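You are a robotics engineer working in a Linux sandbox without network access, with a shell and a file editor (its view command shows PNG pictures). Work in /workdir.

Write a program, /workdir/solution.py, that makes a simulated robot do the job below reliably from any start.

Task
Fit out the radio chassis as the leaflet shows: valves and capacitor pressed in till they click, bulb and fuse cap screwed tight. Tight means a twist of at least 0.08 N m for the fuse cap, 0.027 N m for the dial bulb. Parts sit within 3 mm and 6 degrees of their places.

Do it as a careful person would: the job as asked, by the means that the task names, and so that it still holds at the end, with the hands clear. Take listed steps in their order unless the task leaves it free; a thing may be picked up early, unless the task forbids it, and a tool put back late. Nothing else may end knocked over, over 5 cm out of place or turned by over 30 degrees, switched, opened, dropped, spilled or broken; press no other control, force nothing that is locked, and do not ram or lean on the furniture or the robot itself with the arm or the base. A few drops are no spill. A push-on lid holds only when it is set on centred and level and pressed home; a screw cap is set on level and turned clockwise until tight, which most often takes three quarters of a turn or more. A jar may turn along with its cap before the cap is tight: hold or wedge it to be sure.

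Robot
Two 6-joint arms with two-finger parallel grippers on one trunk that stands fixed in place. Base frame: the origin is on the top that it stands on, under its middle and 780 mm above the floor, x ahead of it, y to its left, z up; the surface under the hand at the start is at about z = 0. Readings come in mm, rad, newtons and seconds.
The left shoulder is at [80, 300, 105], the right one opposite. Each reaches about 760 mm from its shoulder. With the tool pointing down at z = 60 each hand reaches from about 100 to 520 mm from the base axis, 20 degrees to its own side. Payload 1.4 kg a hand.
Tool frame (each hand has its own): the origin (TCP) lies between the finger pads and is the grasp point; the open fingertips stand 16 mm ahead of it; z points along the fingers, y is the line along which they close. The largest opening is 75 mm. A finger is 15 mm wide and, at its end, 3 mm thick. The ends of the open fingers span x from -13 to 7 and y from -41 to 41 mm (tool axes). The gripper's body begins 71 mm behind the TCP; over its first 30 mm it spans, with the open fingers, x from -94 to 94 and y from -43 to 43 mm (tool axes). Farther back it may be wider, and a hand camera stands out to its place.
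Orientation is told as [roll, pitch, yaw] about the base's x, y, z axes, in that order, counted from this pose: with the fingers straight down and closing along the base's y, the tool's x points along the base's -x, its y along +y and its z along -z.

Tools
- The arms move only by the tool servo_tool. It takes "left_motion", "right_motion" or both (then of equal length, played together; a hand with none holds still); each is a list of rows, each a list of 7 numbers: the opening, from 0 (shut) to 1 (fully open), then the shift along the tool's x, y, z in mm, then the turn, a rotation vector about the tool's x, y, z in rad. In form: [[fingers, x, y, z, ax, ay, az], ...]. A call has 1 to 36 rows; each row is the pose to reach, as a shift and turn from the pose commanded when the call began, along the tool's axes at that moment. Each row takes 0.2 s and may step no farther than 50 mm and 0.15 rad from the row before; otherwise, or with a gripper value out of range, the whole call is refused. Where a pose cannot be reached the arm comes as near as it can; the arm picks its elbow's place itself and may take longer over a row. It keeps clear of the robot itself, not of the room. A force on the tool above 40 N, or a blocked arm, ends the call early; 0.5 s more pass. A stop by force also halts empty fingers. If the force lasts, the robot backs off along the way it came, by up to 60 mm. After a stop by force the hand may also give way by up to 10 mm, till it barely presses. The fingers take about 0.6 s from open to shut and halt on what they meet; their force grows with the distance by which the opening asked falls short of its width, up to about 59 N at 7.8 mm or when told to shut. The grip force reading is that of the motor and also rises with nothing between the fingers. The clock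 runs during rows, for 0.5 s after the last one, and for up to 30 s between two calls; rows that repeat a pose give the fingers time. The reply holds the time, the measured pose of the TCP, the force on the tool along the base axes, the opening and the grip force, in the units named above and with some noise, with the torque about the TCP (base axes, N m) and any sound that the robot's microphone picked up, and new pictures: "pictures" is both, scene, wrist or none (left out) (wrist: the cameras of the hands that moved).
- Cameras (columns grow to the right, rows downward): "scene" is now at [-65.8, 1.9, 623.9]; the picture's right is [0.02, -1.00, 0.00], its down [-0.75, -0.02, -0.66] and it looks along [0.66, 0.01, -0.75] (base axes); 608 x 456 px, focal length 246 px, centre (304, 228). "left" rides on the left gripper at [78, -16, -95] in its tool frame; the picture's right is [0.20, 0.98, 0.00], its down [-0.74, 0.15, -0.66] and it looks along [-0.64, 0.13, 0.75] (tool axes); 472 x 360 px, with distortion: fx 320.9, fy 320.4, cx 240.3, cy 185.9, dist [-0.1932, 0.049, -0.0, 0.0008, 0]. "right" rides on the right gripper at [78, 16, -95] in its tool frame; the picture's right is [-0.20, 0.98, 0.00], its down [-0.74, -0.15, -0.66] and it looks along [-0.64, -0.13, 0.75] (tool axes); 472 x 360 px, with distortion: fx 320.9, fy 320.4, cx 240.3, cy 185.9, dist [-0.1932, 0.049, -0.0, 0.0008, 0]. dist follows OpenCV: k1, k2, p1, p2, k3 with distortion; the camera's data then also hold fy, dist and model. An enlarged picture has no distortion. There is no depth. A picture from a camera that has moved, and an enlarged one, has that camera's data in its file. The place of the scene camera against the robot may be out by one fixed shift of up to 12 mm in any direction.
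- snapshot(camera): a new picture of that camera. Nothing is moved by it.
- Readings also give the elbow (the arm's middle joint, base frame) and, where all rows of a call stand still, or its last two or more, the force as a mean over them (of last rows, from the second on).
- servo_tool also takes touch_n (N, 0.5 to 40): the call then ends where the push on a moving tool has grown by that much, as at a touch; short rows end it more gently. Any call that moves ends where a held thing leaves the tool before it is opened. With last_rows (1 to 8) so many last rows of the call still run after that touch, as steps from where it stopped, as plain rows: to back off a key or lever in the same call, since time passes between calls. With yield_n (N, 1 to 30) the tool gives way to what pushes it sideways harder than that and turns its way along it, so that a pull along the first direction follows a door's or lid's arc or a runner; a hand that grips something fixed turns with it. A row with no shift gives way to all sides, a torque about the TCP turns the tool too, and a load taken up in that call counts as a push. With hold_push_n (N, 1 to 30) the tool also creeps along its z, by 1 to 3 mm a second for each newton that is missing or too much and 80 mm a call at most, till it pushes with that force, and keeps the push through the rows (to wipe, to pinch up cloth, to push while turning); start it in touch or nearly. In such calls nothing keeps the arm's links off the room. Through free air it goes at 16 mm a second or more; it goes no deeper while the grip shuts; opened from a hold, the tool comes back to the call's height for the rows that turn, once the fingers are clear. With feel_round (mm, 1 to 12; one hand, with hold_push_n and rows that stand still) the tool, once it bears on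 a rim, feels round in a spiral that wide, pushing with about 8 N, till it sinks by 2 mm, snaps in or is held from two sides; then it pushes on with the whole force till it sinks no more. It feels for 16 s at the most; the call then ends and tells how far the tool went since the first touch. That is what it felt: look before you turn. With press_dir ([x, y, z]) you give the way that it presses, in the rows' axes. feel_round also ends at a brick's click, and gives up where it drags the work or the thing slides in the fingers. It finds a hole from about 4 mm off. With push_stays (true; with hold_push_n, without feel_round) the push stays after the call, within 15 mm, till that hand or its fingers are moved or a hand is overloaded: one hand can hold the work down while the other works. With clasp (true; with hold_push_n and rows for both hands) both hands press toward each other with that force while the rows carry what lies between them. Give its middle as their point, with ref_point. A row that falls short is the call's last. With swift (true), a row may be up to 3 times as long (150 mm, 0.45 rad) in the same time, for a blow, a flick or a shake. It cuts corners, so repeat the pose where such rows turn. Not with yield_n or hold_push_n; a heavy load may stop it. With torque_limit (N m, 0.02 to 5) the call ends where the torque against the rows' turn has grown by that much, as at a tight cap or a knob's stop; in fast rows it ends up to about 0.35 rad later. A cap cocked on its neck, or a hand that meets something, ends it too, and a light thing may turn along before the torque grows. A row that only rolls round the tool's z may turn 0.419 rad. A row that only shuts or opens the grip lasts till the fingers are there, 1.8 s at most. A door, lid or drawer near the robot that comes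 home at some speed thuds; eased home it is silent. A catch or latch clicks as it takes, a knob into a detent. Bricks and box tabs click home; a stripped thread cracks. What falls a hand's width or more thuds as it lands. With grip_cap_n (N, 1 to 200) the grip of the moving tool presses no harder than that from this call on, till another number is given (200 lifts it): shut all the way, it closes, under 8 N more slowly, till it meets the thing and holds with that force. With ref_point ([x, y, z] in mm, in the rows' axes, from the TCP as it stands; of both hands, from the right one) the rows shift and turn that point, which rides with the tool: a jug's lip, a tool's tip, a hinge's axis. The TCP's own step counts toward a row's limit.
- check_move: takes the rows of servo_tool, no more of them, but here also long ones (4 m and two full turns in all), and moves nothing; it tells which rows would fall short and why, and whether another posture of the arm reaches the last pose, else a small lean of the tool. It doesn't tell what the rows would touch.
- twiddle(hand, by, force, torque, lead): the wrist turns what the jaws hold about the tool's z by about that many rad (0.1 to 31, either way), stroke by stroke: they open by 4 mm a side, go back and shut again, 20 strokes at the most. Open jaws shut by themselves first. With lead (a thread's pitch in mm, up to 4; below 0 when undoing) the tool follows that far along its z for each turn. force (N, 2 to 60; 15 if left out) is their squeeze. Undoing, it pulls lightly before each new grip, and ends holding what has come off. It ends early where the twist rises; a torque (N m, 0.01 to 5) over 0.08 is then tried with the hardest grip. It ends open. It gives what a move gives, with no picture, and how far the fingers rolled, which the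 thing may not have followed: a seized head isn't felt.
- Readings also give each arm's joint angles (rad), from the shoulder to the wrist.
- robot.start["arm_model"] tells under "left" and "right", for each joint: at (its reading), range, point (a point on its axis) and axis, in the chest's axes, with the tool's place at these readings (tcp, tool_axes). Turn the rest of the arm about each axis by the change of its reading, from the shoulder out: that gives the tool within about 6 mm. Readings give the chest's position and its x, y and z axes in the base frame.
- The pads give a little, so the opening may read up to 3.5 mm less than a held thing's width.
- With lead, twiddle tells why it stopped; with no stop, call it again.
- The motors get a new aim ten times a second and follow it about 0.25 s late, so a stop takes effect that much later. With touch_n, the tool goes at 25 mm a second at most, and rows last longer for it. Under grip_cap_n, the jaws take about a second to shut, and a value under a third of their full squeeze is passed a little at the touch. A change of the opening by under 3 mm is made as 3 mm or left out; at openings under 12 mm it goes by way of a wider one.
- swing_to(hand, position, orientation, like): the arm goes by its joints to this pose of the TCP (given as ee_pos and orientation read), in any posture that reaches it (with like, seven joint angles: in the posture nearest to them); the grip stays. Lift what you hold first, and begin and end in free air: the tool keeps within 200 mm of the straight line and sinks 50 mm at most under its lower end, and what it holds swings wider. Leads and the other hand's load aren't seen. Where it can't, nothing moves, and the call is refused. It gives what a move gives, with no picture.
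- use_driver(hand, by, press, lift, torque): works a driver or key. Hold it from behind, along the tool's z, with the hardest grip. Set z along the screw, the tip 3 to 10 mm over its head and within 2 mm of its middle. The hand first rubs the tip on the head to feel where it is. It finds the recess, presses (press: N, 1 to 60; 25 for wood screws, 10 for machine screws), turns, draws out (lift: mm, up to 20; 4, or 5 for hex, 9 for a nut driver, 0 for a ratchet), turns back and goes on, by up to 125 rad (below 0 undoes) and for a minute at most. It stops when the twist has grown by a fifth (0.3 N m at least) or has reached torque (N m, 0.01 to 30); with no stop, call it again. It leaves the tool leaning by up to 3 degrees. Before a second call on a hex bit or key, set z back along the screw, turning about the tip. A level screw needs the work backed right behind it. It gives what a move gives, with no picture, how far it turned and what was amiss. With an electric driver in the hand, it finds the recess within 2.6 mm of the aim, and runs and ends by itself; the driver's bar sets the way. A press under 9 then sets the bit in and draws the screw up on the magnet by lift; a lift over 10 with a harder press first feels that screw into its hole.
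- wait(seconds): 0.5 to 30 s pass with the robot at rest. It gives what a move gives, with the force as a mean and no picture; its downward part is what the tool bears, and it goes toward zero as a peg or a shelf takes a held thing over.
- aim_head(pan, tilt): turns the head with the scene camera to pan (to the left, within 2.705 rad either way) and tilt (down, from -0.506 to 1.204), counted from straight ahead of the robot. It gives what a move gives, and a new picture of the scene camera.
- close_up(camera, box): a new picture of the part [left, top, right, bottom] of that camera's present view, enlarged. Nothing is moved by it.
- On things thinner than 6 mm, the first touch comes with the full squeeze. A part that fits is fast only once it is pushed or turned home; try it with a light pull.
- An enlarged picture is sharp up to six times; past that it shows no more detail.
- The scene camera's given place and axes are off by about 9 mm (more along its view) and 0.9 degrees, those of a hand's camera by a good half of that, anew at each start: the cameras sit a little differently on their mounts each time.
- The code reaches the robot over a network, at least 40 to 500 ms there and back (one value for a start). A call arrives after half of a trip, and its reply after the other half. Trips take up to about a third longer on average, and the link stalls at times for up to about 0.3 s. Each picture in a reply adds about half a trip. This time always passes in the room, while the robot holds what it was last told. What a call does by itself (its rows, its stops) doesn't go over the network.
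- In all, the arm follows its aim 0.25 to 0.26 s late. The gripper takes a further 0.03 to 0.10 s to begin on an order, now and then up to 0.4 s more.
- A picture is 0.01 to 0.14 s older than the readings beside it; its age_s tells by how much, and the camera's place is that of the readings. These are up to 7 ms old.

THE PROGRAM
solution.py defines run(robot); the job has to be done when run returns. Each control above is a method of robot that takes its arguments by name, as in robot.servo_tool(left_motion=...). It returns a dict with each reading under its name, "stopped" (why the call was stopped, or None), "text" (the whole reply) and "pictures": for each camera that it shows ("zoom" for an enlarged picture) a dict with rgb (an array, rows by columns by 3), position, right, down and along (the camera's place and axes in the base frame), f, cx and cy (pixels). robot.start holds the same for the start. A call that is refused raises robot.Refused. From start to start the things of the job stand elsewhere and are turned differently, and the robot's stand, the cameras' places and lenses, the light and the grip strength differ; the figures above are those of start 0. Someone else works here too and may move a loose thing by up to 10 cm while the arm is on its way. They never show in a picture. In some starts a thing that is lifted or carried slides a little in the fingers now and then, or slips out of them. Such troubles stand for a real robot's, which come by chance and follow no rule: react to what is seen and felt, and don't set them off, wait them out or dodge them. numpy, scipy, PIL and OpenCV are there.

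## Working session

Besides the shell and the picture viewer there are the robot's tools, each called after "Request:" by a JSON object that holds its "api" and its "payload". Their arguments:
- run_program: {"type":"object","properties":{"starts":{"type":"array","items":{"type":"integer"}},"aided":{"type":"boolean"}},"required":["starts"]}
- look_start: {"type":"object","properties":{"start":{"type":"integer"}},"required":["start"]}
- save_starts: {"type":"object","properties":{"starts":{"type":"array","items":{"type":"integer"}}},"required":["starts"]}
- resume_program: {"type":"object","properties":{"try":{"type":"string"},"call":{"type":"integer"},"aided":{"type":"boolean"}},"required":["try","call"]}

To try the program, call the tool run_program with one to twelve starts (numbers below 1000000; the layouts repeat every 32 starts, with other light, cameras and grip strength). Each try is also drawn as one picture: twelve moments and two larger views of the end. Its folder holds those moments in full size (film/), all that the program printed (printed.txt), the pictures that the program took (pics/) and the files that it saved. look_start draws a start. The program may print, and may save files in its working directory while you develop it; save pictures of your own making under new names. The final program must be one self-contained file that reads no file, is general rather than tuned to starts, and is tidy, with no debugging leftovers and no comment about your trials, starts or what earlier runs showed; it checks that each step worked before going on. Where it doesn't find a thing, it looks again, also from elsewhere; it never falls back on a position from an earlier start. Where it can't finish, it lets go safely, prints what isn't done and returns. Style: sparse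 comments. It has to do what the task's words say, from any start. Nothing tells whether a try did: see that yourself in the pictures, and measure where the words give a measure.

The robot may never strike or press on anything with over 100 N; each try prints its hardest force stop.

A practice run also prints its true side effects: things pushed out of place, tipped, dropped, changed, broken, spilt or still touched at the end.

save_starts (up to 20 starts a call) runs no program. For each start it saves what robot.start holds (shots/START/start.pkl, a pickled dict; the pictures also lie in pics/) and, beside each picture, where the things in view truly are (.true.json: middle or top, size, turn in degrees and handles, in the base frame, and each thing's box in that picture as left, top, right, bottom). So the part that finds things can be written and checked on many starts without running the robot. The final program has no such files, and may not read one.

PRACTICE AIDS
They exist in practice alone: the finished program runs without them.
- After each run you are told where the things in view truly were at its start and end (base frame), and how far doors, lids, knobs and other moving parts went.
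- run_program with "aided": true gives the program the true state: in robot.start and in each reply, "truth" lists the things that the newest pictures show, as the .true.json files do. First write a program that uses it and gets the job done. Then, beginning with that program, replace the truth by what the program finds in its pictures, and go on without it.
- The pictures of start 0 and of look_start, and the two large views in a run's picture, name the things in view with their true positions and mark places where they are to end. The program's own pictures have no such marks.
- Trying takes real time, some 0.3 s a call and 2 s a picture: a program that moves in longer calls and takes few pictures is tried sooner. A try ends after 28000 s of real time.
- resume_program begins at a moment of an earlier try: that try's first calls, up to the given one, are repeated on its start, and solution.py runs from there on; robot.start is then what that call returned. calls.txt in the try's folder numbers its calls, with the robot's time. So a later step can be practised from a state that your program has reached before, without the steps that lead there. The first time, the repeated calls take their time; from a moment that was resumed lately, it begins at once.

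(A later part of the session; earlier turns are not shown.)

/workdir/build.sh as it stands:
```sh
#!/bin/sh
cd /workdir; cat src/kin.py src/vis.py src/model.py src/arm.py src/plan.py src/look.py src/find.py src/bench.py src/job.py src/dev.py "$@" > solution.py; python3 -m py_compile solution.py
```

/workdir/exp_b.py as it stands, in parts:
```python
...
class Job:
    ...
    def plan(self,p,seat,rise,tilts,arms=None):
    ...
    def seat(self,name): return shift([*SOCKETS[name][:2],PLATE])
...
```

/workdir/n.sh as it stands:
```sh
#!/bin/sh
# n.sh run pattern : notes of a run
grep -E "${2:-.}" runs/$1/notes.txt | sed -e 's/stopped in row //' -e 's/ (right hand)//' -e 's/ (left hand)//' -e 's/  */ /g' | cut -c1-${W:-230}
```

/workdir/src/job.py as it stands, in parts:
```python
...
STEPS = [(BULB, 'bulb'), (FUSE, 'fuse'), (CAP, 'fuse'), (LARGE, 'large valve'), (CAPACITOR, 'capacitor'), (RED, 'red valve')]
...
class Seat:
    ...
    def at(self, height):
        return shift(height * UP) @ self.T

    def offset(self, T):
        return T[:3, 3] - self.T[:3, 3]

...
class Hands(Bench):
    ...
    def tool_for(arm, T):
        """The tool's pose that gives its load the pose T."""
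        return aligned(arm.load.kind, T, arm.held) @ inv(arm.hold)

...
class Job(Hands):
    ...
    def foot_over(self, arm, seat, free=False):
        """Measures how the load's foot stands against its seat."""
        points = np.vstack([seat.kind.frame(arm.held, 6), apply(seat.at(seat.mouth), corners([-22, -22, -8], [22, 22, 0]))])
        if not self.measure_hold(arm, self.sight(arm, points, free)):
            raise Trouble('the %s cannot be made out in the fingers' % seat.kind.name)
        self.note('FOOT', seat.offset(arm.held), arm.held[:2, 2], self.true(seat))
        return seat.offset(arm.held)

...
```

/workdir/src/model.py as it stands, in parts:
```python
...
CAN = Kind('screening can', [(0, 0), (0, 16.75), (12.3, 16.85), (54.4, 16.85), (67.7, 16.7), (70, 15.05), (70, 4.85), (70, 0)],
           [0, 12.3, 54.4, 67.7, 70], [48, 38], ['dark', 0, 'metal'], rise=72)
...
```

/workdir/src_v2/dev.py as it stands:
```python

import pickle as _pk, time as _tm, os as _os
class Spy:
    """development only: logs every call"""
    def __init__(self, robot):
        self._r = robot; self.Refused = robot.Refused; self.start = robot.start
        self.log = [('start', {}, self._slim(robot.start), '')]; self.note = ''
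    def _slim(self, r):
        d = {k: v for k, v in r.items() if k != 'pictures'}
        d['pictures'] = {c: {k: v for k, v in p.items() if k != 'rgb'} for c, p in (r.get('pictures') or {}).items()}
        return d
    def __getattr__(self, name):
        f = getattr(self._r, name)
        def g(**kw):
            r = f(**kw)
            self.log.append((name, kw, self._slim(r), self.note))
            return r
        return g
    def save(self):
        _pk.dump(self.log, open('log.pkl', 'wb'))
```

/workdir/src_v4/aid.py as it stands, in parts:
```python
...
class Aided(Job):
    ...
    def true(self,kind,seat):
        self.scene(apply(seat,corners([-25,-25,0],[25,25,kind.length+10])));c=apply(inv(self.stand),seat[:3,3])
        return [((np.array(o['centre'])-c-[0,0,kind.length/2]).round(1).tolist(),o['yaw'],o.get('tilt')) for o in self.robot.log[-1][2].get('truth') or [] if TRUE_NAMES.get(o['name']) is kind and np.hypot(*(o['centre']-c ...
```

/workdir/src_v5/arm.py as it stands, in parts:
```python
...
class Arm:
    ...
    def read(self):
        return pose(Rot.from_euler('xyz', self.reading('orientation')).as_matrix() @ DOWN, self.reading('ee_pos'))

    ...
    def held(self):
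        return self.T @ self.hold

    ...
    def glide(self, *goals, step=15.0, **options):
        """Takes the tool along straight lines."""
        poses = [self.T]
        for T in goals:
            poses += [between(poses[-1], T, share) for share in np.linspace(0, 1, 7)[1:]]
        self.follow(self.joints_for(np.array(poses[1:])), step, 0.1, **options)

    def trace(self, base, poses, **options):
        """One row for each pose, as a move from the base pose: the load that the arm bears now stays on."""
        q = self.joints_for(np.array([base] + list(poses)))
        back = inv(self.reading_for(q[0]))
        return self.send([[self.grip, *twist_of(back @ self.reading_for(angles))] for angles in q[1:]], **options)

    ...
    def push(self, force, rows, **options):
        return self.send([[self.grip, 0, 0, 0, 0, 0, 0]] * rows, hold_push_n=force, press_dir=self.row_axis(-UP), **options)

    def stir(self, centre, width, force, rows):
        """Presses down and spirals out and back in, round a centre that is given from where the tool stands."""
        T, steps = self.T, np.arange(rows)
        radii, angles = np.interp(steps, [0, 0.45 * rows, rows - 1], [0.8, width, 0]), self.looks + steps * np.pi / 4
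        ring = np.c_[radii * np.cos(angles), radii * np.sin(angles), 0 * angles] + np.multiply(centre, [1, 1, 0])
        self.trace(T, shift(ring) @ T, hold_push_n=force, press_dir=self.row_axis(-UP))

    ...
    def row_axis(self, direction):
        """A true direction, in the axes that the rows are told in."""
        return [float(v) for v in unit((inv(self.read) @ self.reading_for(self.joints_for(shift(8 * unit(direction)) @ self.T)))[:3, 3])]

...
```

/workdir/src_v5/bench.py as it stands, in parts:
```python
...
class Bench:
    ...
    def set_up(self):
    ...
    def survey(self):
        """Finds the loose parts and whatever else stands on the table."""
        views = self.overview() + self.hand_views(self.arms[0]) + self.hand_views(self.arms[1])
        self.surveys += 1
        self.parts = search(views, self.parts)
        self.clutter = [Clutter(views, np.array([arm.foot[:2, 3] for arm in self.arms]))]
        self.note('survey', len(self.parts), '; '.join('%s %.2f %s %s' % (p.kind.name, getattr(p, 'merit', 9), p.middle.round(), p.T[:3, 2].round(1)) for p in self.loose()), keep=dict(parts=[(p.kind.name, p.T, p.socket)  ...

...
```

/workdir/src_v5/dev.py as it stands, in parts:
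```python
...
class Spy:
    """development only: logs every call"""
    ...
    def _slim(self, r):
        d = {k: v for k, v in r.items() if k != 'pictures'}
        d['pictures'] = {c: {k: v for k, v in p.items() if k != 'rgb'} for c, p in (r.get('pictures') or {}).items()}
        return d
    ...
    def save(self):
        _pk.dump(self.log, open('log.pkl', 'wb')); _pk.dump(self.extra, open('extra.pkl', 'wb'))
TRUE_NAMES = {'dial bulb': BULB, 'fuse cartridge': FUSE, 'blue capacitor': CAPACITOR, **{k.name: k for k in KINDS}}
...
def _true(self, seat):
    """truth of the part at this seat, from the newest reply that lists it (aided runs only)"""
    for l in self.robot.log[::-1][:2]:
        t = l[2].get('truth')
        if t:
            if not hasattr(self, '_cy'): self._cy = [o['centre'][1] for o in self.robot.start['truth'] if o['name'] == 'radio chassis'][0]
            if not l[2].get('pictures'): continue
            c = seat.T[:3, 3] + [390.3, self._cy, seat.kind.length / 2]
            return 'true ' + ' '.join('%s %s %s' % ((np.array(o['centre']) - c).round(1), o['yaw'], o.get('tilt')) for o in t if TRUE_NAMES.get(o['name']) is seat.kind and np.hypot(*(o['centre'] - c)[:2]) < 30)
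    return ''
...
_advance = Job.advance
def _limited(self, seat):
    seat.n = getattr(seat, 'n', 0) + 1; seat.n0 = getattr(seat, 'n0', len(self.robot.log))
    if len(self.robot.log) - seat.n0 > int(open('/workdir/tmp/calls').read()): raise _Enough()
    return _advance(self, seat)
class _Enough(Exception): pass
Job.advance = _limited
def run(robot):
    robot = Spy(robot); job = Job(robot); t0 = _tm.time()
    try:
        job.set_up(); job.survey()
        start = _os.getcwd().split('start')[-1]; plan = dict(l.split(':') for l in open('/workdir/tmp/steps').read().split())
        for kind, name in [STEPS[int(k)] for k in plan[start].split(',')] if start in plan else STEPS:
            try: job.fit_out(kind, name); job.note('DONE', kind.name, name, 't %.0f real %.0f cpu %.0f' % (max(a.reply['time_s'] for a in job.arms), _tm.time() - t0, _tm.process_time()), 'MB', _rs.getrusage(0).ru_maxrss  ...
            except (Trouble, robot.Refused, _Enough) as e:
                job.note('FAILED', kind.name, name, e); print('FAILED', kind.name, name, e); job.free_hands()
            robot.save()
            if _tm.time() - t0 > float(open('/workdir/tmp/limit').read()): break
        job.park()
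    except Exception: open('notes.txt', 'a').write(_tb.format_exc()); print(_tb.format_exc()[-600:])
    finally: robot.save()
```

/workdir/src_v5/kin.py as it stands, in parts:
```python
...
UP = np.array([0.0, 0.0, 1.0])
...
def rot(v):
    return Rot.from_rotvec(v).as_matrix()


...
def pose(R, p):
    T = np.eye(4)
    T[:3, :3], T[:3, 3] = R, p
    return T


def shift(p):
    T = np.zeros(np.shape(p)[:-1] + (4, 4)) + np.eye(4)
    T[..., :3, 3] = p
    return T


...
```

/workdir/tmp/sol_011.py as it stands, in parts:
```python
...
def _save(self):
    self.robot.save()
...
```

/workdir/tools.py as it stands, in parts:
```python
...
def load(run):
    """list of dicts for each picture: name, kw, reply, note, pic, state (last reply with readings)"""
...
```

Request:
{"api": "run_program", "payload": {"starts": [35,36,37,38,39,40], "aided": true}}

```text
start 35: the program ran to its end; ended at 425 s after 218 calls; force stops 0; side effects: none; picture: runs/016_start35/film.png
truly, at the start (base frame, mm): radio chassis middle [384.0, 20.0, 59.0], turned -90.0 degrees; screening can middle [390.0, 235.0, 44.0], turned -90.0 degrees; screening can middle [368.0, -199.0, 44.0], turned 169.0 degrees; silver coil middle [405.0, 357.0, 37.0], turned 137.0 degrees; copper coil middle [422.0, -288.0, 37.0], turned -19.0 degrees; fuse cartridge middle [276.0, -166.0, 27.0], turned -63.0 degrees; small valve middle [254.0, 193.0, 16.0], turned -139.0 degrees; small valve middle [574.0, 262.0, 11.0], turned -28.0 degrees; small valve middle [448.0, 319.0, 20.0], turned 10.0 degrees; large valve middle [465.0, 235.0, 55.0], turned -90.0 degrees; red valve middle [451.0, -177.0, 24.0], turned 100.0 degrees; blue capacitor middle [425.0, -344.0, 24.0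], turned -149.0 degrees; fuse cap middle [352.0, -309.0, 24.0], turned -168.0 degrees; dial bulb middle [504.0, -310.0, 17.0], turned 61.0 degrees; rechargeable battery middle [300.0, -440.0, 25.0], turned -71.0 degrees; number wheel middle [505.0, -470.0, 52.0], turned to 0.0 degrees (shut 0.0, open 270.0)
truly, at the end (base frame, mm): radio chassis middle [384.0, 20.0, 59.0], turned -90.0 degrees; screening can middle [350.0, 145.0, 92.0], turned -113.0 degrees; screening can middle [219.0, 412.0, 35.0], turned -3.0 degrees; screening can middle [368.0, -199.0, 44.0], turned 169.0 degrees; silver coil middle [350.0, 89.0, 85.0], turned 0.0 degrees; copper coil middle [422.0, -288.0, 37.0], turned -19.0 degrees; fuse cartridge middle [276.0, -166.0, 27.0], turned -63.0 degrees; small valve middle [574.0, 262.0, 11.0], turned -28.0 degrees; small valve middle [448.0, 319.0, 20.0], turned 10.0 degrees; large valve middle [465.0, 235.0, 55.0], turned -90.0 degrees; red valve middle [451.0, -177.0, 24.0], turned 100.0 degrees; blue capacitor middle [425.0, -344.0, 24.0], turned -149.0 degrees; fuse cap middle [352.0, -309.0, 24.0], turned -168.0 degrees; dial bulb middle [504.0, -310.0, 17.0], turned 61.0 degrees; rechargeable battery middle [300.0, -440.0, 25.0], turned -71.0 degrees; battery middle [240.0, -440.0, 25.0], turned -48.0 degrees
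truly, parts that move: number wheel turns from 0 (shut) to 270 (open) degrees: 0 at the start, 0 to 0 on the way, 0 at the end; coin counter switch slides from 0 (shut) to 25 (open) mm: 0 at the start, 0 to 0 on the way, 0 at the end

start 36: the program ran to its end; ended at 489 s after 271 calls; force stops 0; side effects: none; picture: runs/016_start36/film.png
truly, at the start (base frame, mm): radio chassis middle [384.0, -80.0, 59.0], turned -90.0 degrees; screening can middle [390.0, 135.0, 44.0], turned -90.0 degrees; screening can middle [426.0, 291.0, 44.0], turned -146.0 degrees; screening can middle [360.0, -290.0, 44.0], turned 10.0 degrees; silver coil middle [372.0, 324.0, 28.0], turned 115.0 degrees; copper coil middle [218.0, -377.0, 28.0], turned -49.0 degrees; fuse cartridge middle [297.0, -289.0, 27.0], turned 116.0 degrees; small valve middle [253.0, 115.0, 15.0], turned -172.0 degrees; small valve middle [257.0, 252.0, 16.0], turned 142.0 degrees; small valve middle [281.0, 344.0, 11.0], turned -180.0 degrees; large valve middle [463.0, 115.0, 28.0], turned -77.0 degrees; red valve middle [465.0, -295.0, 49.0], turned -90.0 degrees; blue capacitor middle [475.0, -376.0, 24.0], turned 134.0 degrees; radio board middle [390.0, -80.0, 9.0], turned -90.0 degrees; rechargeable battery middle [300.0, -540.0, 25.0], turned -71.0 degrees; radio leaflet middle [605.0, -80.0, 133.0], turned -90.0 degrees
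truly, at the end (base frame, mm): radio chassis middle [384.0, -80.0, 59.0], turned -90.0 degrees; screening can middle [390.0, 135.0, 44.0], turned -90.0 degrees; screening can middle [426.0, 291.0, 44.0], turned -146.0 degrees; screening can middle [350.0, -67.0, 92.0], turned 51.0 degrees; silver coil middle [372.0, 324.0, 28.0], turned 115.0 degrees; copper coil middle [218.0, -377.0, 28.0], turned -49.0 degrees; fuse cartridge middle [297.0, -289.0, 27.0], turned 116.0 degrees; small valve middle [252.0, 117.0, 15.0], turned 148.0 degrees; small valve middle [281.0, 344.0, 11.0], turned -180.0 degrees; large valve middle [430.0, -37.0, 103.0], turned -48.0 degrees; red valve middle [465.0, -295.0, 49.0], turned -90.0 degrees; blue capacitor middle [476.0, -376.0, 24.0], turned 134.0 degrees; fuse cap middle [294.0, -487.0, 15.0], turned 19.0 degrees; dial bulb middle [267.0, -443.0, 11.0], turned 162.0 degrees; rechargeable battery middle [300.0, -540.0, 25.0], turned -71.0 degrees; battery middle [240.0, -540.0, 25.0], turned -48.0 degrees
truly, parts that move: number wheel turns from 0 (shut) to 270 (open) degrees: 0 at the start, 0 to 0 on the way, 0 at the end; coin counter switch slides from 0 (shut) to 25 (open) mm: 0 at the start, 0 to 0 on the way, 0 at the end

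start 37: the program ran to its end; ended at 423 s after 208 calls; force stops 0; side effects: none; picture: runs/016_start37/film.png
truly, at the start (base frame, mm): radio chassis middle [384.0, 20.0, 59.0], turned -90.0 degrees; screening can middle [390.0, 235.0, 44.0], turned -90.0 degrees; screening can middle [393.0, 428.0, 35.0], turned -179.0 degrees; screening can middle [390.0, -195.0, 44.0], turned -90.0 degrees; silver coil middle [220.0, 364.0, 28.0], turned 94.0 degrees; copper coil middle [427.0, -266.0, 37.0], turned -159.0 degrees; fuse cartridge middle [257.0, -165.0, 6.0], turned -89.0 degrees; small valve middle [229.0, 61.0, 11.0], turned -159.0 degrees; small valve middle [444.0, 351.0, 20.0], turned 103.0 degrees; small valve middle [278.0, 267.0, 20.0], turned 1.0 degrees; large valve middle [465.0, 235.0, 55.0], turned -90.0 degrees; red valve middle [465.0, -195.0, 49.0], turned -90.0 degrees; blue capacitor middle [339.0, -215.0, 24.0], turned 116.0 degrees; fuse cap middle [295.0, -326.0, 24.0], turned 35.0 degrees; dial bulb middle [529.0, -241.0, 8.0], turned -99.0 degrees; rechargeable battery middle [300.0, -440.0, 25.0], turned -71.0 degrees
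truly, at the end (base frame, mm): radio chassis middle [384.0, 20.0, 59.0], turned -90.0 degrees; screening can middle [390.0, 235.0, 44.0], turned -90.0 degrees; screening can middle [350.0, 33.0, 92.0], turned 114.0 degrees; screening can middle [390.0, -195.0, 44.0], turned -90.0 degrees; silver coil middle [220.0, 364.0, 28.0], turned 94.0 degrees; copper coil middle [351.0, -23.0, 85.0], turned -90.0 degrees; fuse cartridge middle [257.0, -165.0, 6.0], turned -89.0 degrees; small valve middle [229.0, 61.0, 11.0], turned -159.0 degrees; small valve middle [350.0, 33.0, 88.0], turned -5.0 degrees; small valve middle [278.0, 267.0, 20.0], turned 1.0 degrees; large valve middle [465.0, 235.0, 55.0], turned -90.0 degrees; red valve middle [465.0, -195.0, 49.0], turned -90.0 degrees; blue capacitor middle [339.0, -215.0, 24.0], turned 116.0 degrees; fuse cap middle [295.0, -326.0, 24.0], turned 35.0 degrees; dial bulb middle [529.0, -241.0, 8.0], turned -99.0 degrees; battery middle [240.0, -440.0, 25.0], turned -48.0 degrees
truly, parts that move: number wheel turns from 0 (shut) to 270 (open) degrees: 0 at the start, 0 to 0 on the way, 0 at the end; coin counter switch slides from 0 (shut) to 25 (open) mm: 0 at the start, 0 to 0 on the way, 0 at the end

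start 38: the program ran to its end; ended at 681 s after 318 calls; force stops 0; side effects: none; picture: runs/016_start38/film.png
truly, at the start (base frame, mm): radio chassis middle [384.0, 20.0, 59.0], turned -90.0 degrees; screening can middle [390.0, 235.0, 44.0], turned -90.0 degrees; screening can middle [439.0, 392.0, 44.0], turned 41.0 degrees; screening can middle [390.0, -195.0, 44.0], turned -90.0 degrees; silver coil middle [390.0, 441.0, 13.0], turned -20.0 degrees; copper coil middle [486.0, -282.0, 37.0], turned 143.0 degrees; fuse cartridge middle [315.0, -195.0, 27.0], turned -90.0 degrees; small valve middle [258.0, 174.0, 16.0], turned 142.0 degrees; small valve middle [352.0, 432.0, 11.0], turned -158.0 degrees; small valve middle [228.0, 388.0, 11.0], turned 65.0 degrees; large valve middle [465.0, 235.0, 55.0], turned -90.0 degrees; red valve middle [447.0, -178.0, 24.0], turned 105.0 degrees; blue capacitor middle [490.0, -230.0, 24.0], turned 104.0 degrees; fuse cap middle [356.0, -350.0, 24.0], turned 42.0 degrees; dial bulb middle [468.0, -346.0, 17.0], turned 111.0 degrees; rechargeable battery middle [300.0, -440.0, 25.0], turned -71.0 degrees
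truly, at the end (base frame, mm): radio chassis middle [384.0, 20.0, 59.0], turned -90.0 degrees; screening can middle [390.0, 235.0, 44.0], turned -90.0 degrees; screening can middle [439.0, 392.0, 44.0], turned 41.0 degrees; screening can middle [350.0, -79.0, 92.0], turned -64.0 degrees; silver coil middle [350.0, 89.0, 85.0], turned 90.0 degrees; copper coil middle [351.0, -22.0, 85.0], turned -90.0 degrees; fuse cartridge middle [315.0, -195.0, 27.0], turned -90.0 degrees; small valve middle [257.0, 174.0, 16.0], turned 142.0 degrees; small valve middle [349.0, 430.0, 11.0], turned -162.0 degrees; large valve middle [465.0, 235.0, 55.0], turned -90.0 degrees; red valve middle [447.0, -178.0, 24.0], turned 105.0 degrees; blue capacitor middle [491.0, -230.0, 24.0], turned 104.0 degrees; fuse cap middle [356.0, -350.0, 24.0], turned 42.0 degrees; dial bulb middle [468.0, -345.0, 17.0], turned 111.0 degrees; rechargeable battery middle [300.0, -440.0, 25.0], turned -71.0 degrees; battery middle [240.0, -440.0, 25.0], turned -48.0 degrees
truly, parts that move: number wheel turns from 0 (shut) to 270 (open) degrees: 0 at the start, 0 to 0 on the way, 0 at the end; coin counter switch slides from 0 (shut) to 25 (open) mm: 0 at the start, 0 to 0 on the way, 0 at the end

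start 39: the program ran to its end; ended at 916 s after 471 calls; force stops 0; side effects: none; picture: runs/016_start39/film.png
truly, at the start (base frame, mm): radio chassis middle [384.0, 20.0, 59.0], turned -90.0 degrees; screening can middle [374.0, 237.0, 44.0], turned 145.0 degrees; screening can middle [350.0, -195.0, 44.0], turned 105.0 degrees; silver coil middle [548.0, 345.0, 13.0], turned -134.0 degrees; copper coil middle [462.0, -386.0, 28.0], turned 78.0 degrees; fuse cartridge middle [292.0, -178.0, 27.0], turned -6.0 degrees; small valve middle [246.0, 136.0, 11.0], turned -159.0 degrees; small valve middle [327.0, 420.0, 11.0], turned 72.0 degrees; small valve middle [487.0, 452.0, 11.0], turned 72.0 degrees; large valve middle [465.0, 235.0, 55.0], turned -90.0 degrees; red valve middle [412.0, -194.0, 24.0], turned 160.0 degrees; blue capacitor middle [499.0, -303.0, 24.0], turned 108.0 degrees; fuse cap middle [353.0, -325.0, 24.0], turned 3.0 degrees; dial bulb middle [262.0, -382.0, 8.0], turned -113.0 degrees; rechargeable battery middle [300.0, -440.0, 25.0], turned -71.0 degrees; number wheel middle [505.0, -470.0, 52.0], turned to 0.0 degrees (shut 0.0, open 270.0)
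truly, at the end (base frame, mm): radio chassis middle [384.0, 20.0, 59.0], turned -90.0 degrees; screening can middle [374.0, 237.0, 44.0], turned 145.0 degrees; screening can middle [196.0, 397.0, 35.0], turned 109.0 degrees; screening can middle [350.0, -78.0, 92.0], turned 106.0 degrees; silver coil middle [548.0, 345.0, 13.0], turned -134.0 degrees; copper coil middle [462.0, -386.0, 28.0], turned 78.0 degrees; fuse cartridge middle [292.0, -178.0, 27.0], turned -6.0 degrees; small valve middle [246.0, 136.0, 11.0], turned -159.0 degrees; small valve middle [350.0, -79.0, 88.0], turned 63.0 degrees; small valve middle [487.0, 452.0, 11.0], turned 72.0 degrees; large valve middle [465.0, 235.0, 55.0], turned -90.0 degrees; red valve middle [412.0, -194.0, 24.0], turned 160.0 degrees; blue capacitor middle [500.0, -303.0, 24.0], turned 108.0 degrees; fuse cap middle [353.0, -325.0, 24.0], turned 3.0 degrees; dial bulb middle [382.0, -125.0, 74.0], turned -138.0 degrees; rechargeable battery middle [300.0, -440.0, 25.0], turned -71.0 degrees
truly, parts that move: number wheel turns from 0 (shut) to 270 (open) degrees: 0 at the start, 0 to 0 on the way, 0 at the end; coin counter switch slides from 0 (shut) to 25 (open) mm: 0 at the start, 0 to 0 on the way, 0 at the end

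start 40: the program ran to its end; ended at 419 s after 232 calls; force stops 0; side effects: none; picture: runs/016_start40/film.png
truly, at the start (base frame, mm): radio chassis middle [384.0, 20.0, 59.0], turned -90.0 degrees; screening can middle [390.0, 235.0, 44.0], turned -90.0 degrees; screening can middle [254.0, 266.0, 35.0], turned -127.0 degrees; screening can middle [360.0, -191.0, 44.0], turned 92.0 degrees; silver coil middle [357.0, 426.0, 28.0], turned -115.0 degrees; copper coil middle [485.0, -313.0, 37.0], turned -175.0 degrees; fuse cartridge middle [291.0, -196.0, 27.0], turned -75.0 degrees; small valve middle [258.0, 118.0, 15.0], turned 155.0 degrees; small valve middle [238.0, 365.0, 11.0], turned -160.0 degrees; small valve middle [311.0, 390.0, 19.0], turned 4.0 degrees; large valve middle [465.0, 235.0, 55.0], turned -90.0 degrees; red valve middle [465.0, -195.0, 49.0], turned -90.0 degrees; blue capacitor middle [449.0, -392.0, 15.0], turned -36.0 degrees; fuse cap middle [290.0, -330.0, 24.0], turned -78.0 degrees; rechargeable battery middle [300.0, -440.0, 25.0], turned -71.0 degrees; number wheel middle [505.0, -470.0, 52.0], turned to 0.0 degrees (shut 0.0, open 270.0)
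truly, at the end (base frame, mm): radio chassis middle [384.0, 20.0, 59.0], turned -90.0 degrees; screening can middle [350.0, 145.0, 92.0], turned -107.0 degrees; screening can middle [254.0, 266.0, 35.0], turned -127.0 degrees; screening can middle [360.0, -191.0, 44.0], turned 92.0 degrees; silver coil middle [351.0, 89.0, 85.0], turned 180.0 degrees; copper coil middle [485.0, -313.0, 37.0], turned -175.0 degrees; fuse cartridge middle [291.0, -196.0, 27.0], turned -75.0 degrees; small valve middle [257.0, 118.0, 15.0], turned 156.0 degrees; small valve middle [238.0, 365.0, 11.0], turned -160.0 degrees; small valve middle [350.0, 145.0, 88.0], turned 75.0 degrees; large valve middle [465.0, 235.0, 55.0], turned -90.0 degrees; red valve middle [465.0, -195.0, 49.0], turned -90.0 degrees; blue capacitor middle [449.0, -392.0, 15.0], turned -36.0 degrees; fuse cap middle [290.0, -330.0, 24.0], turned -78.0 degrees; rechargeable battery middle [300.0, -440.0, 25.0], turned -71.0 degrees; battery middle [240.0, -440.0, 25.0], turned -48.0 degrees
truly, parts that move: number wheel turns from 0 (shut) to 270 (open) degrees: 0 at the start, 0 to 0 on the way, 0 at the end; coin counter switch slides from 0 (shut) to 25 (open) mm: 0 at the start, 0 to 0 on the way, 0 at the end
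```

```bash
cd /workdir; for s in 35 36 37 38 39 40; do echo == $s; W=170 ./n.sh 016_start$s '^[0-9]+ (move|TROUBLE|FAILED|DONE|missed|EXAM|NOT|press|hidden|changed)|Error'; done
```

```text
== 35
84 move small valve left level 2 cost 10.4 tilt 100 for left
98 move small valve right level 1 cost 4.6 tilt -48 for left
115 move small valve left level 0 cost 0.1 tilt 20 for left
141 press 18 [-4.03 0.87 45.54] | F [-1.1, 0.9, 18.5] M [-0.09, 0.4, -0.03] o 19.9 g 53 heard: snap
146 EXAMINE 0.77 234 [-0.29 -0.18 -0.55] [-0. 0.01] true [-0.5 -0.8 -0.5] 6.0 0
146 DONE small valve left t 301 real 800 cpu 160 MB 305
149 move screening can left level 0 cost 0.2 tilt 20 for left
184 EXAMINE 0.81 312 [-0.8 -0.05 -0.36] [0. 0.] true [-0.5 -0.8 -0.5] -113.0 0
184 DONE screening can left t 367 real 947 cpu 167 MB 305
187 move silver coil left level 0 cost 0.7 tilt 20 for silver coil
216 EXAMINE 0.85 86 [ 0.03 0.03 -0.18] [-0. -0.] true [-0.5 -0.4 -0.5] 0.0 0
216 DONE silver coil silver coil t 418 real 1052 cpu 172 MB 305
== 36
87 move large valve left level 1 cost 6.6 tilt -55 for large valve
89 hidden large valve
102 move large valve right level 0 cost 0.1 tilt 20 for large valve
128 press 18 [-1.58 -0.51 57.01] | F [-1.4, -1.8, 19.1] M [-0.27, 0.37, -0.01] o 37.5 g 52 
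129 press 24 [-1.56 0.05 54.85] | F [-3.9, -2.9, 24.3] M [-0.24, 0.34, 0.03] o 37.5 g 52 heard: snap
134 EXAMINE 0.67 393 [ 0.34 0.05 -1.16] [0.01 0. ] true [-0.9 -0.2 0. ] -48.0 0
134 DONE large valve large valve t 254 real 756 cpu 162 MB 313
137 move small valve left level 1 cost 8.3 tilt 55 for middle
152 move small valve right level 0 cost 0.1 tilt 20 for middle
178 press 18 [-1.29 -0.83 47.48] | F [-2.9, -1.4, 19.4] M [-0.28, 0.29, -0.01] o 19.7 g 52 
179 press 24 [-1.49 -1.63 44.97] | F [-3.5, -3.2, 25.0] M [-0.35, 0.4, -0.03] o 19.7 g 52 heard: snap
184 EXAMINE 0.8 232 [-0.59 -0.38 0.1 ] [-0. -0.] true [-0.5 -0. -0.5] 72.0 0
184 DONE small valve middle t 335 real 904 cpu 174 MB 313
187 move screening can right level 0 cost 0.3 tilt 20 for middle
270 EXAMINE 0.79 313 [-0.96 -0.54 0.15] [-0. -0.] true [-0.5 -0. -0.5] 51.0 0
270 DONE screening can middle t 485 real 1277 cpu 189 MB 313
== 37
88 move small valve left level 1 cost 5.4 tilt -48 for middle
103 move small valve right level 0 cost 0.1 tilt 20 for middle
129 press 18 [-0.54 -1.4 43.91] | F [-1.8, -0.7, 19.6] M [-0.36, 0.27, -0.01] o 20.0 g 53 
130 press 24 [-0.91 -1.73 42.17] | F [-4.1, -3.3, 24.4] M [-0.7, 0.22, -0.05] o 20.0 g 52 heard: snap
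135 EXAMINE 0.82 233 [-0.5 -0.35 -0.06] [-0. -0.] true [-0.5 -0. -0.5] -5.0 0
135 DONE small valve middle t 290 real 774 cpu 152 MB 311
138 move screening can left level 0 cost 0.2 tilt 20 for middle
173 EXAMINE 0.62 312 [-0.75 0.56 -0.17] [0. 0.] true [-0.5 -0. -0.5] 114.0 0
173 DONE screening can middle t 362 real 926 cpu 160 MB 311
176 move copper coil right level 0 cost 0.4 tilt 20 for copper coil
206 EXAMINE 0.89 110 [ 0.13 -0.09 -0.94] [0. 0.] true [ 0.5 0.3 -0.5] -90.0 0
206 DONE copper coil copper coil t 416 real 1030 cpu 165 MB 311
== 38
89 move small valve left level 2 cost 9.4 tilt 90 for right
104 move small valve right level 1 cost 4.7 tilt -48 for right
121 move small valve right level 0 cost 0.1 tilt 20 for right
152 press 18 [-1.44 -0.36 45.42] | F [-1.5, -1.4, 18.7] M [-0.2, 0.23, -0.01] o 19.9 g 55 
153 press 24 [-1.62 0. 43.26] | F [-4.6, -3.5, 21.6] M [-0.23, 0.33, 0.01] o 19.9 g 56 heard: snap
158 EXAMINE 0.75 232 [-0.54 -0.19 -0.25] [-0. -0.] true [-0.5 0.7 -0.5] -94.0 0
158 DONE small valve right t 364 real 886 cpu 157 MB 310
161 move screening can right level 0 cost 0.3 tilt 20 for right
212 EXAMINE 0.74 314 [-0.73 -0.49 -0.27] [-0. 0.] true [-0.5 0.7 -0.5] -64.0 0
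212 DONE screening can right t 476 real 1163 cpu 167 MB 310
215 move silver coil left level 2 cost 10.2 tilt -90 for silver coil
217 move silver coil left level 2 cost 6.8 tilt 90 for silver coil
232 move silver coil right level 1 cost 4.0 tilt -48 for silver coil
252 move silver coil left level 0 cost 0.4 tilt 20 for silver coil
256 move silver coil left level 0 cost 0.5 tilt 20 for silver coil
284 EXAMINE 0.89 110 [ 0.27 -0.49 -0.31] [-0.01 0. ] true [-0.5 -0.4 -0.5] 90.0 0
284 DONE silver coil silver coil t 616 real 1360 cpu 179 MB 310
287 move copper coil right level 0 cost 0.6 tilt 20 for copper coil
316 EXAMINE 0.91 89 [-0.13 0.07 0.11] [0. 0.] true [ 0.5 1.3 -0.5] -90.0 0
316 DONE copper coil copper coil t 674 real 1464 cpu 185 MB 310
== 39
87 move small valve left level 1 cost 4.6 tilt -48 for right
102 move small valve right level 0 cost 0.1 tilt 20 for right
128 press 18 [-1.28 -1.14 46.21] | F [-2.8, -0.6, 19.9] M [-0.1, 0.09, 0.03] o 20.0 g 58 
129 press 24 [-1.87 -0.76 43.92] | F [-5.9, -3.4, 21.6] M [-0.28, -0.04, 0.0] o 20.0 g 58 heard: snap
134 EXAMINE 0.8 230 [-0.6 -0.03 -0.26] [ 0. -0.] true [-0.5 0.7 -0.5] 63.0 0
134 DONE small valve right t 260 real 752 cpu 154 MB 307
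137 move screening can right level 0 cost 0.3 tilt 20 for right
229 TROUBLE the screening can does not go into its socket
277 move screening can right level 0 cost 0.2 tilt 20 for right
338 EXAMINE 0.78 312 [-0.6 0.18 -0.18] [0. 0.] true [ 0.5 1.7 -0.5] 106.0 0
338 DONE screening can right t 634 real 1556 cpu 197 MB 319
341 move bulb right level 1 cost 6.3 tilt 70 for bulb
356 move bulb right level 0 cost 1.0 tilt 20 for bulb
387 EXAMINE 0.91 62 [-0.18 0.03 4.87] [0. 0.] true [-0.8 1. 5.5] -139.0 0
470 EXAMINE 0.81 58 [-0.34 0.09 -0.54] [ 0.01 -0. ] true [-0.8 1. -0.5] -138.0 0
470 DONE bulb bulb t 912 real 2042 cpu 206 MB 319
== 40
83 move small valve left level 1 cost 6.1 tilt -48 for left
98 move small valve left level 0 cost 0.1 tilt 20 for left
123 press 18 [-2.64 1.26 46.43] | F [-3.8, 1.8, 18.0] M [0.02, 0.03, -0.04] o 19.5 g 55 
124 press 24 [-2.55 0.87 42.46] | F [-3.6, 2.0, 22.4] M [-0.07, 0.09, -0.02] o 19.8 g 55 heard: snap
129 EXAMINE 0.75 236 [-0.23 -0.14 -0.43] [-0. 0.01] true [-0.5 -0.8 -0.5] 75.0 0
129 DONE small valve left t 247 real 737 cpu 159 MB 312
132 move screening can left level 0 cost 0.3 tilt 20 for left
199 EXAMINE 0.8 312 [-0.85 -0.12 -0.17] [0. 0.] true [-0.5 -0.8 -0.5] -107.0 0
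199 DONE screening can left t 369 real 1049 cpu 171 MB 312
202 move silver coil left level 0 cost 0.8 tilt 20 for silver coil
230 EXAMINE 0.86 84 [ 0.09 0.09 -0.34] [ 0. -0.] true [ 0.5 -0.4 -0.5] 180.0 0
230 DONE silver coil silver coil t 413 real 1129 cpu 177 MB 312
```

```bash
cd /workdir && W=150 ./n.sh 016_start39 '^(1[3-9][0-9]|2[0-9][0-9]|3[0-3][0-9]) (FOOT|sink|TROUB|confirm)' ; echo; W=150 ./n.sh 016_start40 '^(1[3-9][0-9]) (FOOT|sink|TROUB|confirm)'; echo;  W=150 ./n.sh 016_start35 '^(1[5-8][0-9]) (FOOT|sink|TROUB|confirm)'; echo; W=150 ./n.sh 016_start38 '^(2[1-5][0-9]) (confirm|down|hold)'
```

```text
139 confirm screening can 0.73 315 flip -43.43 moved [-1.65 0.36 0.63] 1.05
148 FOOT [-2.36 0.21 74.01] [ 0. -0.] true [-1.5 0.7 73.5] 106.0 0
152 FOOT [ 0.07 -0.53 15.39] [0. 0.] true [ 0.5 0.7 15.5] 106.0 0
158 FOOT [1.91 0.38 9.04] [-0.01 -0.01] true [1.5 0.7 8.5] 106.0 1
161 FOOT [ 1.44 -0.28 9.16] [-0.02 -0.01] true [1.5 0.7 8.5] 106.0 1
164 FOOT [-0.08 -0.06 9.14] [-0.02 -0.01] true [-0.5 0.7 8.5] 106.0 1
168 FOOT [-0.91 0.72 17.71] [ 0. -0.] true [-0.5 1.7 17.5] 106.0 1
174 FOOT [2.2 0.21 8.98] [-0.01 -0. ] true [2.5 0.7 8.5] 106.0 1
177 FOOT [2.15 0.35 9.02] [-0.01 -0. ] true [2.5 0.7 8.5] 106.0 1
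180 FOOT [0.48 0.29 9.13] [-0.02 -0.01] true [0.5 0.7 8.5] 106.0 1
184 FOOT [-1.05 0.95 17.05] [0.01 0. ] true [-0.5 1.7 16.5] 106.0 0
190 FOOT [1.2 1.06 9.08] [-0.01 -0.01] true [1.5 1.7 8.5] 106.0 1
193 FOOT [1.12 0.88 9.19] [-0.01 -0.01] true [1.5 1.7 8.5] 106.0 1
196 FOOT [ 0.21 -0.44 9.15] [-0.02 -0.01] true [ 0.5 -0.3 8.5] 106.0 1
200 FOOT [-0.34 -0.23 16.81] [ 0. -0.] true [ 0.5 0.7 16.5] 106.0 0
206 FOOT [ 1.59 -0.31 8.96] [-0.01 -0. ] true [1.5 0.7 8.5] 106.0 1
209 FOOT [ 1.53 -0.27 9.04] [-0.01 -0. ] true [1.5 0.7 8.5] 106.0 1
212 FOOT [ 0.83 -0.15 9.06] [-0.02 0. ] true [0.5 0.7 8.5] 106.0 1
216 FOOT [-1.63 1.33 16.32] [ 0. -0.] true [-1.5 2.7 16.5] 106.0 0
222 FOOT [-0.06 -0.67 8.76] [ 0. -0.] true [0.5 0.7 8.5] 106.0 0
225 FOOT [ 0.68 -0.52 8.81] [0. 0.] true [1.5 0.7 8.5] 106.0 0
228 FOOT [ 1.57 -0.03 8.87] [-0. 0.] true [2.5 0.7 8.5] 106.0 0
229 TROUBLE the screening can does not go into its socket
279 confirm screening can 0.84 315 flip -48.66 moved [-0.96 0.18 1.35] 0.53
288 FOOT [-1.06 0.31 73.57] [-0.01 -0.01] true [-0.5 0.7 72.5] 106.0 1
292 FOOT [ 0.3 -1.11 14.75] [0.01 0.01] true [ 1.5 0.7 14.5] 106.0 0
298 FOOT [2.01 0. 9.1 ] [-0.01 -0.01] true [2.5 0.7 8.5] 106.0 1
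301 FOOT [2.04 0.14 9.21] [-0.02 -0.01] true [1.5 0.7 8.5] 106.0 2
304 FOOT [1.47 0.25 9.33] [-0.03 -0.01] true [1.5 0.7 9.5] 106.0 2
308 FOOT [-2.06 0.77 16.07] [0.01 0. ] true [-1.5 1.7 15.5] 106.0 0
314 FOOT [1.57 0.4 9.04] [-0. -0.01] true [2.5 1.7 8.5] 106.0 1
317 FOOT [1.73 0.43 9.01] [-0.01 -0.01] true [2.5 1.7 8.5] 106.0 1
320 FOOT [0.79 0.32 9. ] [-0.01 -0.01] true [1.5 1.7 8.5] 106.0 1
324 FOOT [-0.27 -0.47 15.85] [0.01 0. ] true [ 0.5 0.7 15.5] 106.0 0
330 FOOT [-0.52 0.27 -0.06] [-0.01 -0. ] true [-0.5 1.7 -0.5] 106.0 1
331 sink 4 [-0.41 0.02 -0.43] | F [0.7, -0.3, 8.6] M [-0.15, 0.12, -0.01] o 31.5 g 58 
333 FOOT [-0.49 0.28 0.03] [-0.01 -0. ] true [-0.5 1.7 -0.5] 106.0 1

134 confirm screening can 0.79 312 flip -43.26 moved [-0.92 -1.05 0.2 ] 0.37
143 FOOT [-1.53 1.81 73.61] [-0.01 -0. ] true [-1.5 1.2 73.5] -107.0 1
147 FOOT [ 0.6 -0.47 16.06] [ 0. -0.] true [ 0.5 -1.8 15.5] -107.0 0
153 FOOT [ 0.76 -1.31 8.83] [-0.01 0.01] true [ 0.5 -1.8 8.5] -107.0 1
156 FOOT [ 0.4 -1.54 8.9 ] [-0.01 0.01] true [ 0.5 -1.8 8.5] -107.0 1
159 FOOT [-0.22 -0.6 8.87] [-0.01 0.02] true [-0.5 -0.8 8.5] -107.0 1
163 FOOT [ 0.18 1.33 17.17] [-0. -0.] true [ 0.5 0.2 17.5] -107.0 0
169 FOOT [ 0.38 -0.44 8.64] [-0. -0.] true [ 0.5 -1.8 8.5] -107.0 0
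172 FOOT [ 0.6 -0.59 8.67] [-0. 0.] true [ 0.5 -1.8 8.5] -107.0 0
175 FOOT [ 0.29 -0.25 8.64] [-0. 0.] true [ 0.5 -0.8 8.5] -107.0 0
179 FOOT [ 0.03 -0.09 16.51] [ 0. -0.] true [ 0.5 -0.8 16.5] -107.0 0
185 FOOT [ 0.72 -0.63 8.75] [-0.01 0. ] true [ 0.5 -1.8 8.5] -107.0 1
188 FOOT [ 0.8 -0.66 8.81] [-0.01 0.01] true [ 0.5 -0.8 8.5] -107.0 1
191 FOOT [ 0. -0.54 -0.38] [-0.01 0.01] true [-0.5 -0.8 -0.5] -107.0 1
192 sink 4 [ 0.2 -0.39 -0.66] | F [0.9, -1.3, 8.7] M [0.11, 0.12, 0.01] o 31.7 g 55 
194 FOOT [ 0.05 -0.55 -0.37] [-0.01 0.01] true [-0.5 -0.8 -0.5] -107.0 1

151 confirm screening can 0.8 313 flip -45.72 moved [-0.45 -0.24 -0.46] 0.23
160 FOOT [-1.28 1.97 76.05] [-0.01 0. ] true [-1.5 1.2 75.5] -112.0 1
164 FOOT [-0.09 0.63 15.45] [ 0.01 -0.01] true [ 0.5 -0.8 15.5] -112.0 0
170 FOOT [ 0.5 -1.56 8.77] [-0.01 0.01] true [ 0.5 -1.8 8.5] -112.0 1
173 FOOT [ 0.18 -2.21 8.92] [-0.01 0.02] true [ 0.5 -2.8 8.5] -113.0 1
176 FOOT [-0.56 0.24 -0.35] [-0. 0.02] true [-0.5 0.2 -0.5] -112.0 1
177 sink 4 [-0.38 0.32 -0.75] | F [-2.2, 1.1, 6.0] M [0.11, 0.11, -0.01] o 32.2 g 53 
179 FOOT [-0.58 0.02 -0.26] [-0.01 0.02] true [-0.5 0.2 -0.5] -112.0 1
189 confirm silver coil 0.81 152 flip -3.17 moved [ 0.59 1.31 -1.8 ] 0.33

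217 confirm silver coil 0.76 142 flip 6.63 moved [-2.73 2.35 -0.87] 0.66
219 confirm silver coil 0.87 122 flip -11.69 moved [ 1.16 -1.74 -0.46] 0.62
224 hold 0.81 95 slid [ 0.93 -0.83 0.75] 1.52 | F [-3.0, -0.8, -2.0] M [0.04, -0.07, -0.01] o 25.2 g 56 
227 hold 0.8 96 slid [-0.07 0.12 -1.25] 1.56 | F [0.1, -0.5, 1.3] M [0.02, 0.07, 0.02] o 25.2 g 57 
230 down [0.39 0.9 2.18] [-0. -1. -0.] | F [-0.7, -0.3, 3.1] M [0.11, 0.03, 0.02] o 25.2 g 56 
237 confirm silver coil 0.82 152 flip -4.74 moved [2.24 1.16 1.61] 0.38
242 hold 0.87 78 slid [-0.46 -0.39 -0.91] 0.45 | F [-0.1, -2.1, -2.7] M [0.1, 0.0, 0.06] o 25.2 g 56 
245 hold 0.89 54 slid [ 1.95 -0.61 8.02] 6.55 | F [-3.9, 0.2, 0.2] M [-0.04, -0.04, 0.0] o 25.2 g 56 
247 hold 0.88 55 slid [-0.1 0.21 -0.29] 0.28 | F [1.5, -0.4, -2.4] M [0.09, -0.01, 0.06] o 25.2 g 56 
250 down [-1.26 1.27 -1.37] [ 0.01 -0. 1. ] | F [-0.3, -0.7, -0.6] M [0.08, -0.02, 0.02] o 25.2 g 56 
256 confirm silver coil 0.75 152 flip -5.1 moved [ 5.03 -6.84 -0.22] 0.68
258 confirm silver coil 0.69 152 flip -4.44 moved [0.71 0.27 0.06] 0.25
```

```bash
cd /workdir && python3 - <<'E'
s=open('src/dev.py').read()
s=s.replace('''def run(robot):
    robot = Spy(robot); job = Job(robot); t0 = _tm.time()
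    try:
        job.set_up(); job.survey()
        start = _os.getcwd().split('start')[-1]; plan = dict(l.split(':') for l in open('/workdir/tmp/steps').read().split())
        for kind, name in [STEPS[int(k)] for k in plan[start].split(',')] if start in plan else STEPS:
''','''def _save(job, tag):
    parts = job.parts + [a.load for a in job.arms if a.load and a.load not in job.parts]
    st = dict(parts=[dict(vars(p), kind=p.kind.name) for p in parts], clutter=[vars(c) for c in job.clutter], cy=getattr(job, '_cy', None),
              job={k: v for k, v in vars(job).items() if k not in ('robot', 'arms', 'parts', 'clutter')},
              arms=[dict({k: v for k, v in vars(a).items() if k != 'robot'}, load=parts.index(a.load) if a.load else None, reply=job.robot._slim(a.reply)) for a in job.arms])
    st['job']['head'] = dict(job.head, rgb=np.zeros(job.head['rgb'].shape[:2] + (0,)))
    for c in st['clutter']: c['field'] = c['field'].astype(np.float16).astype(np.float32)
    import gzip; _os.makedirs('states', exist_ok=True)
    _pk.dump(st, gzip.open('states/%04d_%s.pkl' % (len(job.robot.log) - 1, tag), 'wb', 1))
def _restore(robot, path):
    import gzip; st = _pk.load(gzip.open(path, 'rb')); job = Job.__new__(Job); vars(job).update(st['job']); job.robot = robot
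    def make(cls, d): o = cls.__new__(cls); vars(o).update(d); return o
    job.parts = [make(Part, dict(d, kind=TRUE_NAMES[d['kind']])) for d in st['parts']]
    job.clutter = [make(Clutter, d) for d in st['clutter']]
    job.arms = [make(Arm, dict(d, robot=robot, load=None if d['load'] is None else job.parts[d['load']])) for d in st['arms']]
    return job
_insert = Job.insert
def _saving_insert(self, arm, seat):
    _save(self, 'insert'); return _insert(self, arm, seat)
Job.insert = _saving_insert
EXPERIMENT = None
def run(robot):
    robot = Spy(robot); t0 = _tm.time(); resume = open('/workdir/tmp/resume').read().split()
    try:
        if resume:
            job = _restore(robot, '/workdir/runs/' + resume[0])
            if EXPERIMENT: return EXPERIMENT(job, *resume[1:])
        else:
            job = Job(robot); job.set_up(); job.survey()
        start = _os.getcwd().split('start')[-1].split('_')[0]; plan = dict(l.split(':') for l in open('/workdir/tmp/steps').read().split())
        steps = [STEPS[int(k)] for k in plan[start].split(',')] if start in plan else STEPS
        for kind, name in [s for s in steps if not any(p.kind is s[0] and p.socket == s[1] for p in job.parts)]:
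''')
s=s.replace('''    return _advance(self, seat)
''','''    self.true(seat); _save(self, 'advance'); self.robot.save()
    return _advance(self, seat)
''')
s=s.replace("if not hasattr(self, '_cy'): self._cy = [o['centre'][1] for o in self.robot.start['truth'] if o['name'] == 'radio chassis'][0]","if not hasattr(self, '_cy'): self._cy = [o['centre'][1] for o in self.robot.start['truth'] if o['name'] == 'radio chassis'][0]")
s=s.replace('''    for l in self.robot.log[::-1][:2]:''','''    if not hasattr(self, '_cy') and self.robot.start.get('truth'): self._cy = [o['centre'][1] for o in self.robot.start['truth'] if o['name'] == 'radio chassis'][0]
    for l in self.robot.log[::-1][:2]:''')
open('src/dev.py','w').write(s)
E
: > tmp/resume; df -h /workdir | tail -1; du -sh runs; cat exp8.py | head -30
```

```text
/dev/vda        252G  3.0G   79G   4% /
1.5G	runs
import numpy as np
from scipy.spatial.transform import Rotation as Rot
MODE=open('/workdir/tmp/mode').read().split()
def run(robot):
    t=np.radians(-20);down=np.array([-np.sin(t),0,np.cos(t)]);e1=np.array([np.cos(t),0,np.sin(t)]);e2=np.array([0,1.,0])
    foot=np.array([0,0,7.])+down*27
    R=Rot.from_euler('xyz',robot.start['right_orientation']).as_matrix()@np.diag([-1,1,-1.]);print('down',(R.T@[0,0,-1]).round(2))
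    def show(tag,r):
        z=robot.close_up(camera='right',box=[100,60,380,270])
        print(tag,[(np.array(o['centre'])-[436,-116,75.5],o['yaw'],o['tilt']) for o in z['truth'] if 'cartridge' in o['name']],r['right_contact_force'],r['right_torque'],r['stopped'],[l for l in r['text'].splitlines() if l.startswith('heard')])
    def go(rows,f):return robot.servo_tool(right_motion=[[0.]+[float(v) for v in r] for r in rows],hold_push_n=f,press_dir=[float(v) for v in down])
    def turn(v):return np.r_[foot-Rot.from_rotvec(v).apply(foot),v]
    for m in MODE:
        kind,f=m.split(':');f=float(f)
        if kind=='push':r=go([np.zeros(6)]*6,f)
        if kind=='wobble':
            k=np.arange(32);a=np.interp(k,[0,8,22,31],[.02,.06,.06,0]);r=go([turn(x*(np.cos(b)*e1+np.sin(b)*e2)) for x,b in zip(a,k*np.pi/4)],f)
        if kind=='twist':r=go([turn(down*a) for a in [.1,.2,.3,.2,.1,0,-.1,-.2,-.3,-.2,-.1,0]*2],f)
        show(m,r)
```

```bash
cd /workdir && cat > exp9.py <<'E'
_enter = Job.enter
def cone(arm, foot, centre, width, lean, force, rows, twist=0.0, sign=-1):
    T, steps = arm.T, np.arange(rows)
    size, angles = np.interp(steps, [0, 4, rows - 6, rows - 1], [0.3, 1, 1, 0]), arm.looks + steps * np.pi / 6
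    ways = size[:, None] * np.c_[np.cos(angles), np.sin(angles), 0 * angles]
    turns = rot(lean * np.cross(UP, ways) + np.outer(twist * np.sin(steps * np.pi / 3) * size, UP))
    arm.trace(T, [pose(R, foot + sign * width * w + np.multiply(centre, [1, 1, 0])) @ shift(-foot) @ T for R, w in zip(turns, ways)], hold_push_n=force, press_dir=arm.row_axis(-UP))
def trials(self, arm, seat):
    if seat.kind is not CAN: return _enter(self, arm, seat)
    rng = np.random.default_rng(1)
    self.foot_over(arm, seat, True)
    arm.glide(self.tool_for(arm, seat.at(seat.rest + seat.kind.rise - 4)), step=5)
    for k in range(25):
        mode = ['slide', 'cone3', 'cone4', 'cone3t', 'stir6'][k % 5]
        arm.glide(self.tool_for(arm, seat.at(seat.mouth + 9)), step=8)
        self.foot_over(arm, seat, True)
        a = rng.uniform(0, 6.28); way = np.array([np.cos(a), np.sin(a), 0])
        lean = pose(rot(0.05 * np.cross(UP, way)), 2 * way) if mode == 'slide' else shift(0.8 * way)
        arm.glide(self.tool_for(arm, seat.at(seat.mouth + 4) @ lean), step=3)
        arm.glide(self.tool_for(arm, seat.at(seat.mouth + 1.5) @ lean), step=3)
        foot = seat.offset(arm.held)
        arm.push(2, 3)
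        first = self.foot_over(arm, seat); T = arm.T; P = arm.held[:3, 3]
        if first[2] > 5:
            if mode == 'slide':
                rows = [shift(-s * way) @ T for s in np.linspace(1, 7, 10)] + [pose(rot(-t * np.cross(UP, way)), P - s * way) @ shift(-P) @ T for t, s in zip(np.linspace(0, .05, 8), np.linspace(7, 2, 8))]
                arm.trace(T, rows, hold_push_n=2, press_dir=arm.row_axis(-UP))
            if mode == 'cone3': cone(arm, P, -foot, 3, 0.04, 2, 32)
            if mode == 'cone4': cone(arm, P, -foot, 4.5, 0.055, 2, 32)
            if mode == 'cone3t': cone(arm, P, -foot, 3, 0.04, 2, 32, 0.08)
            if mode == 'stir6': arm.stir(-foot, 6.5, 2, 32)
        last = self.foot_over(arm, seat)
        self.note('TRIAL', mode, 'AT ONCE' if first[2] < 5 else 'IN' if last[2] < 5.5 else 'out', first, last, arm.held[:2, 2], arm=arm)
        arm.glide(shift((12 - last[2]) * UP) @ arm.T, step=4)
        self.robot.save()
    raise SystemError
Job.enter = trials
E
./build.sh exp9.py; echo "35:6,9 36:7,10 39:8,11 40:7,10" > tmp/steps
```

```text
(no output)
```

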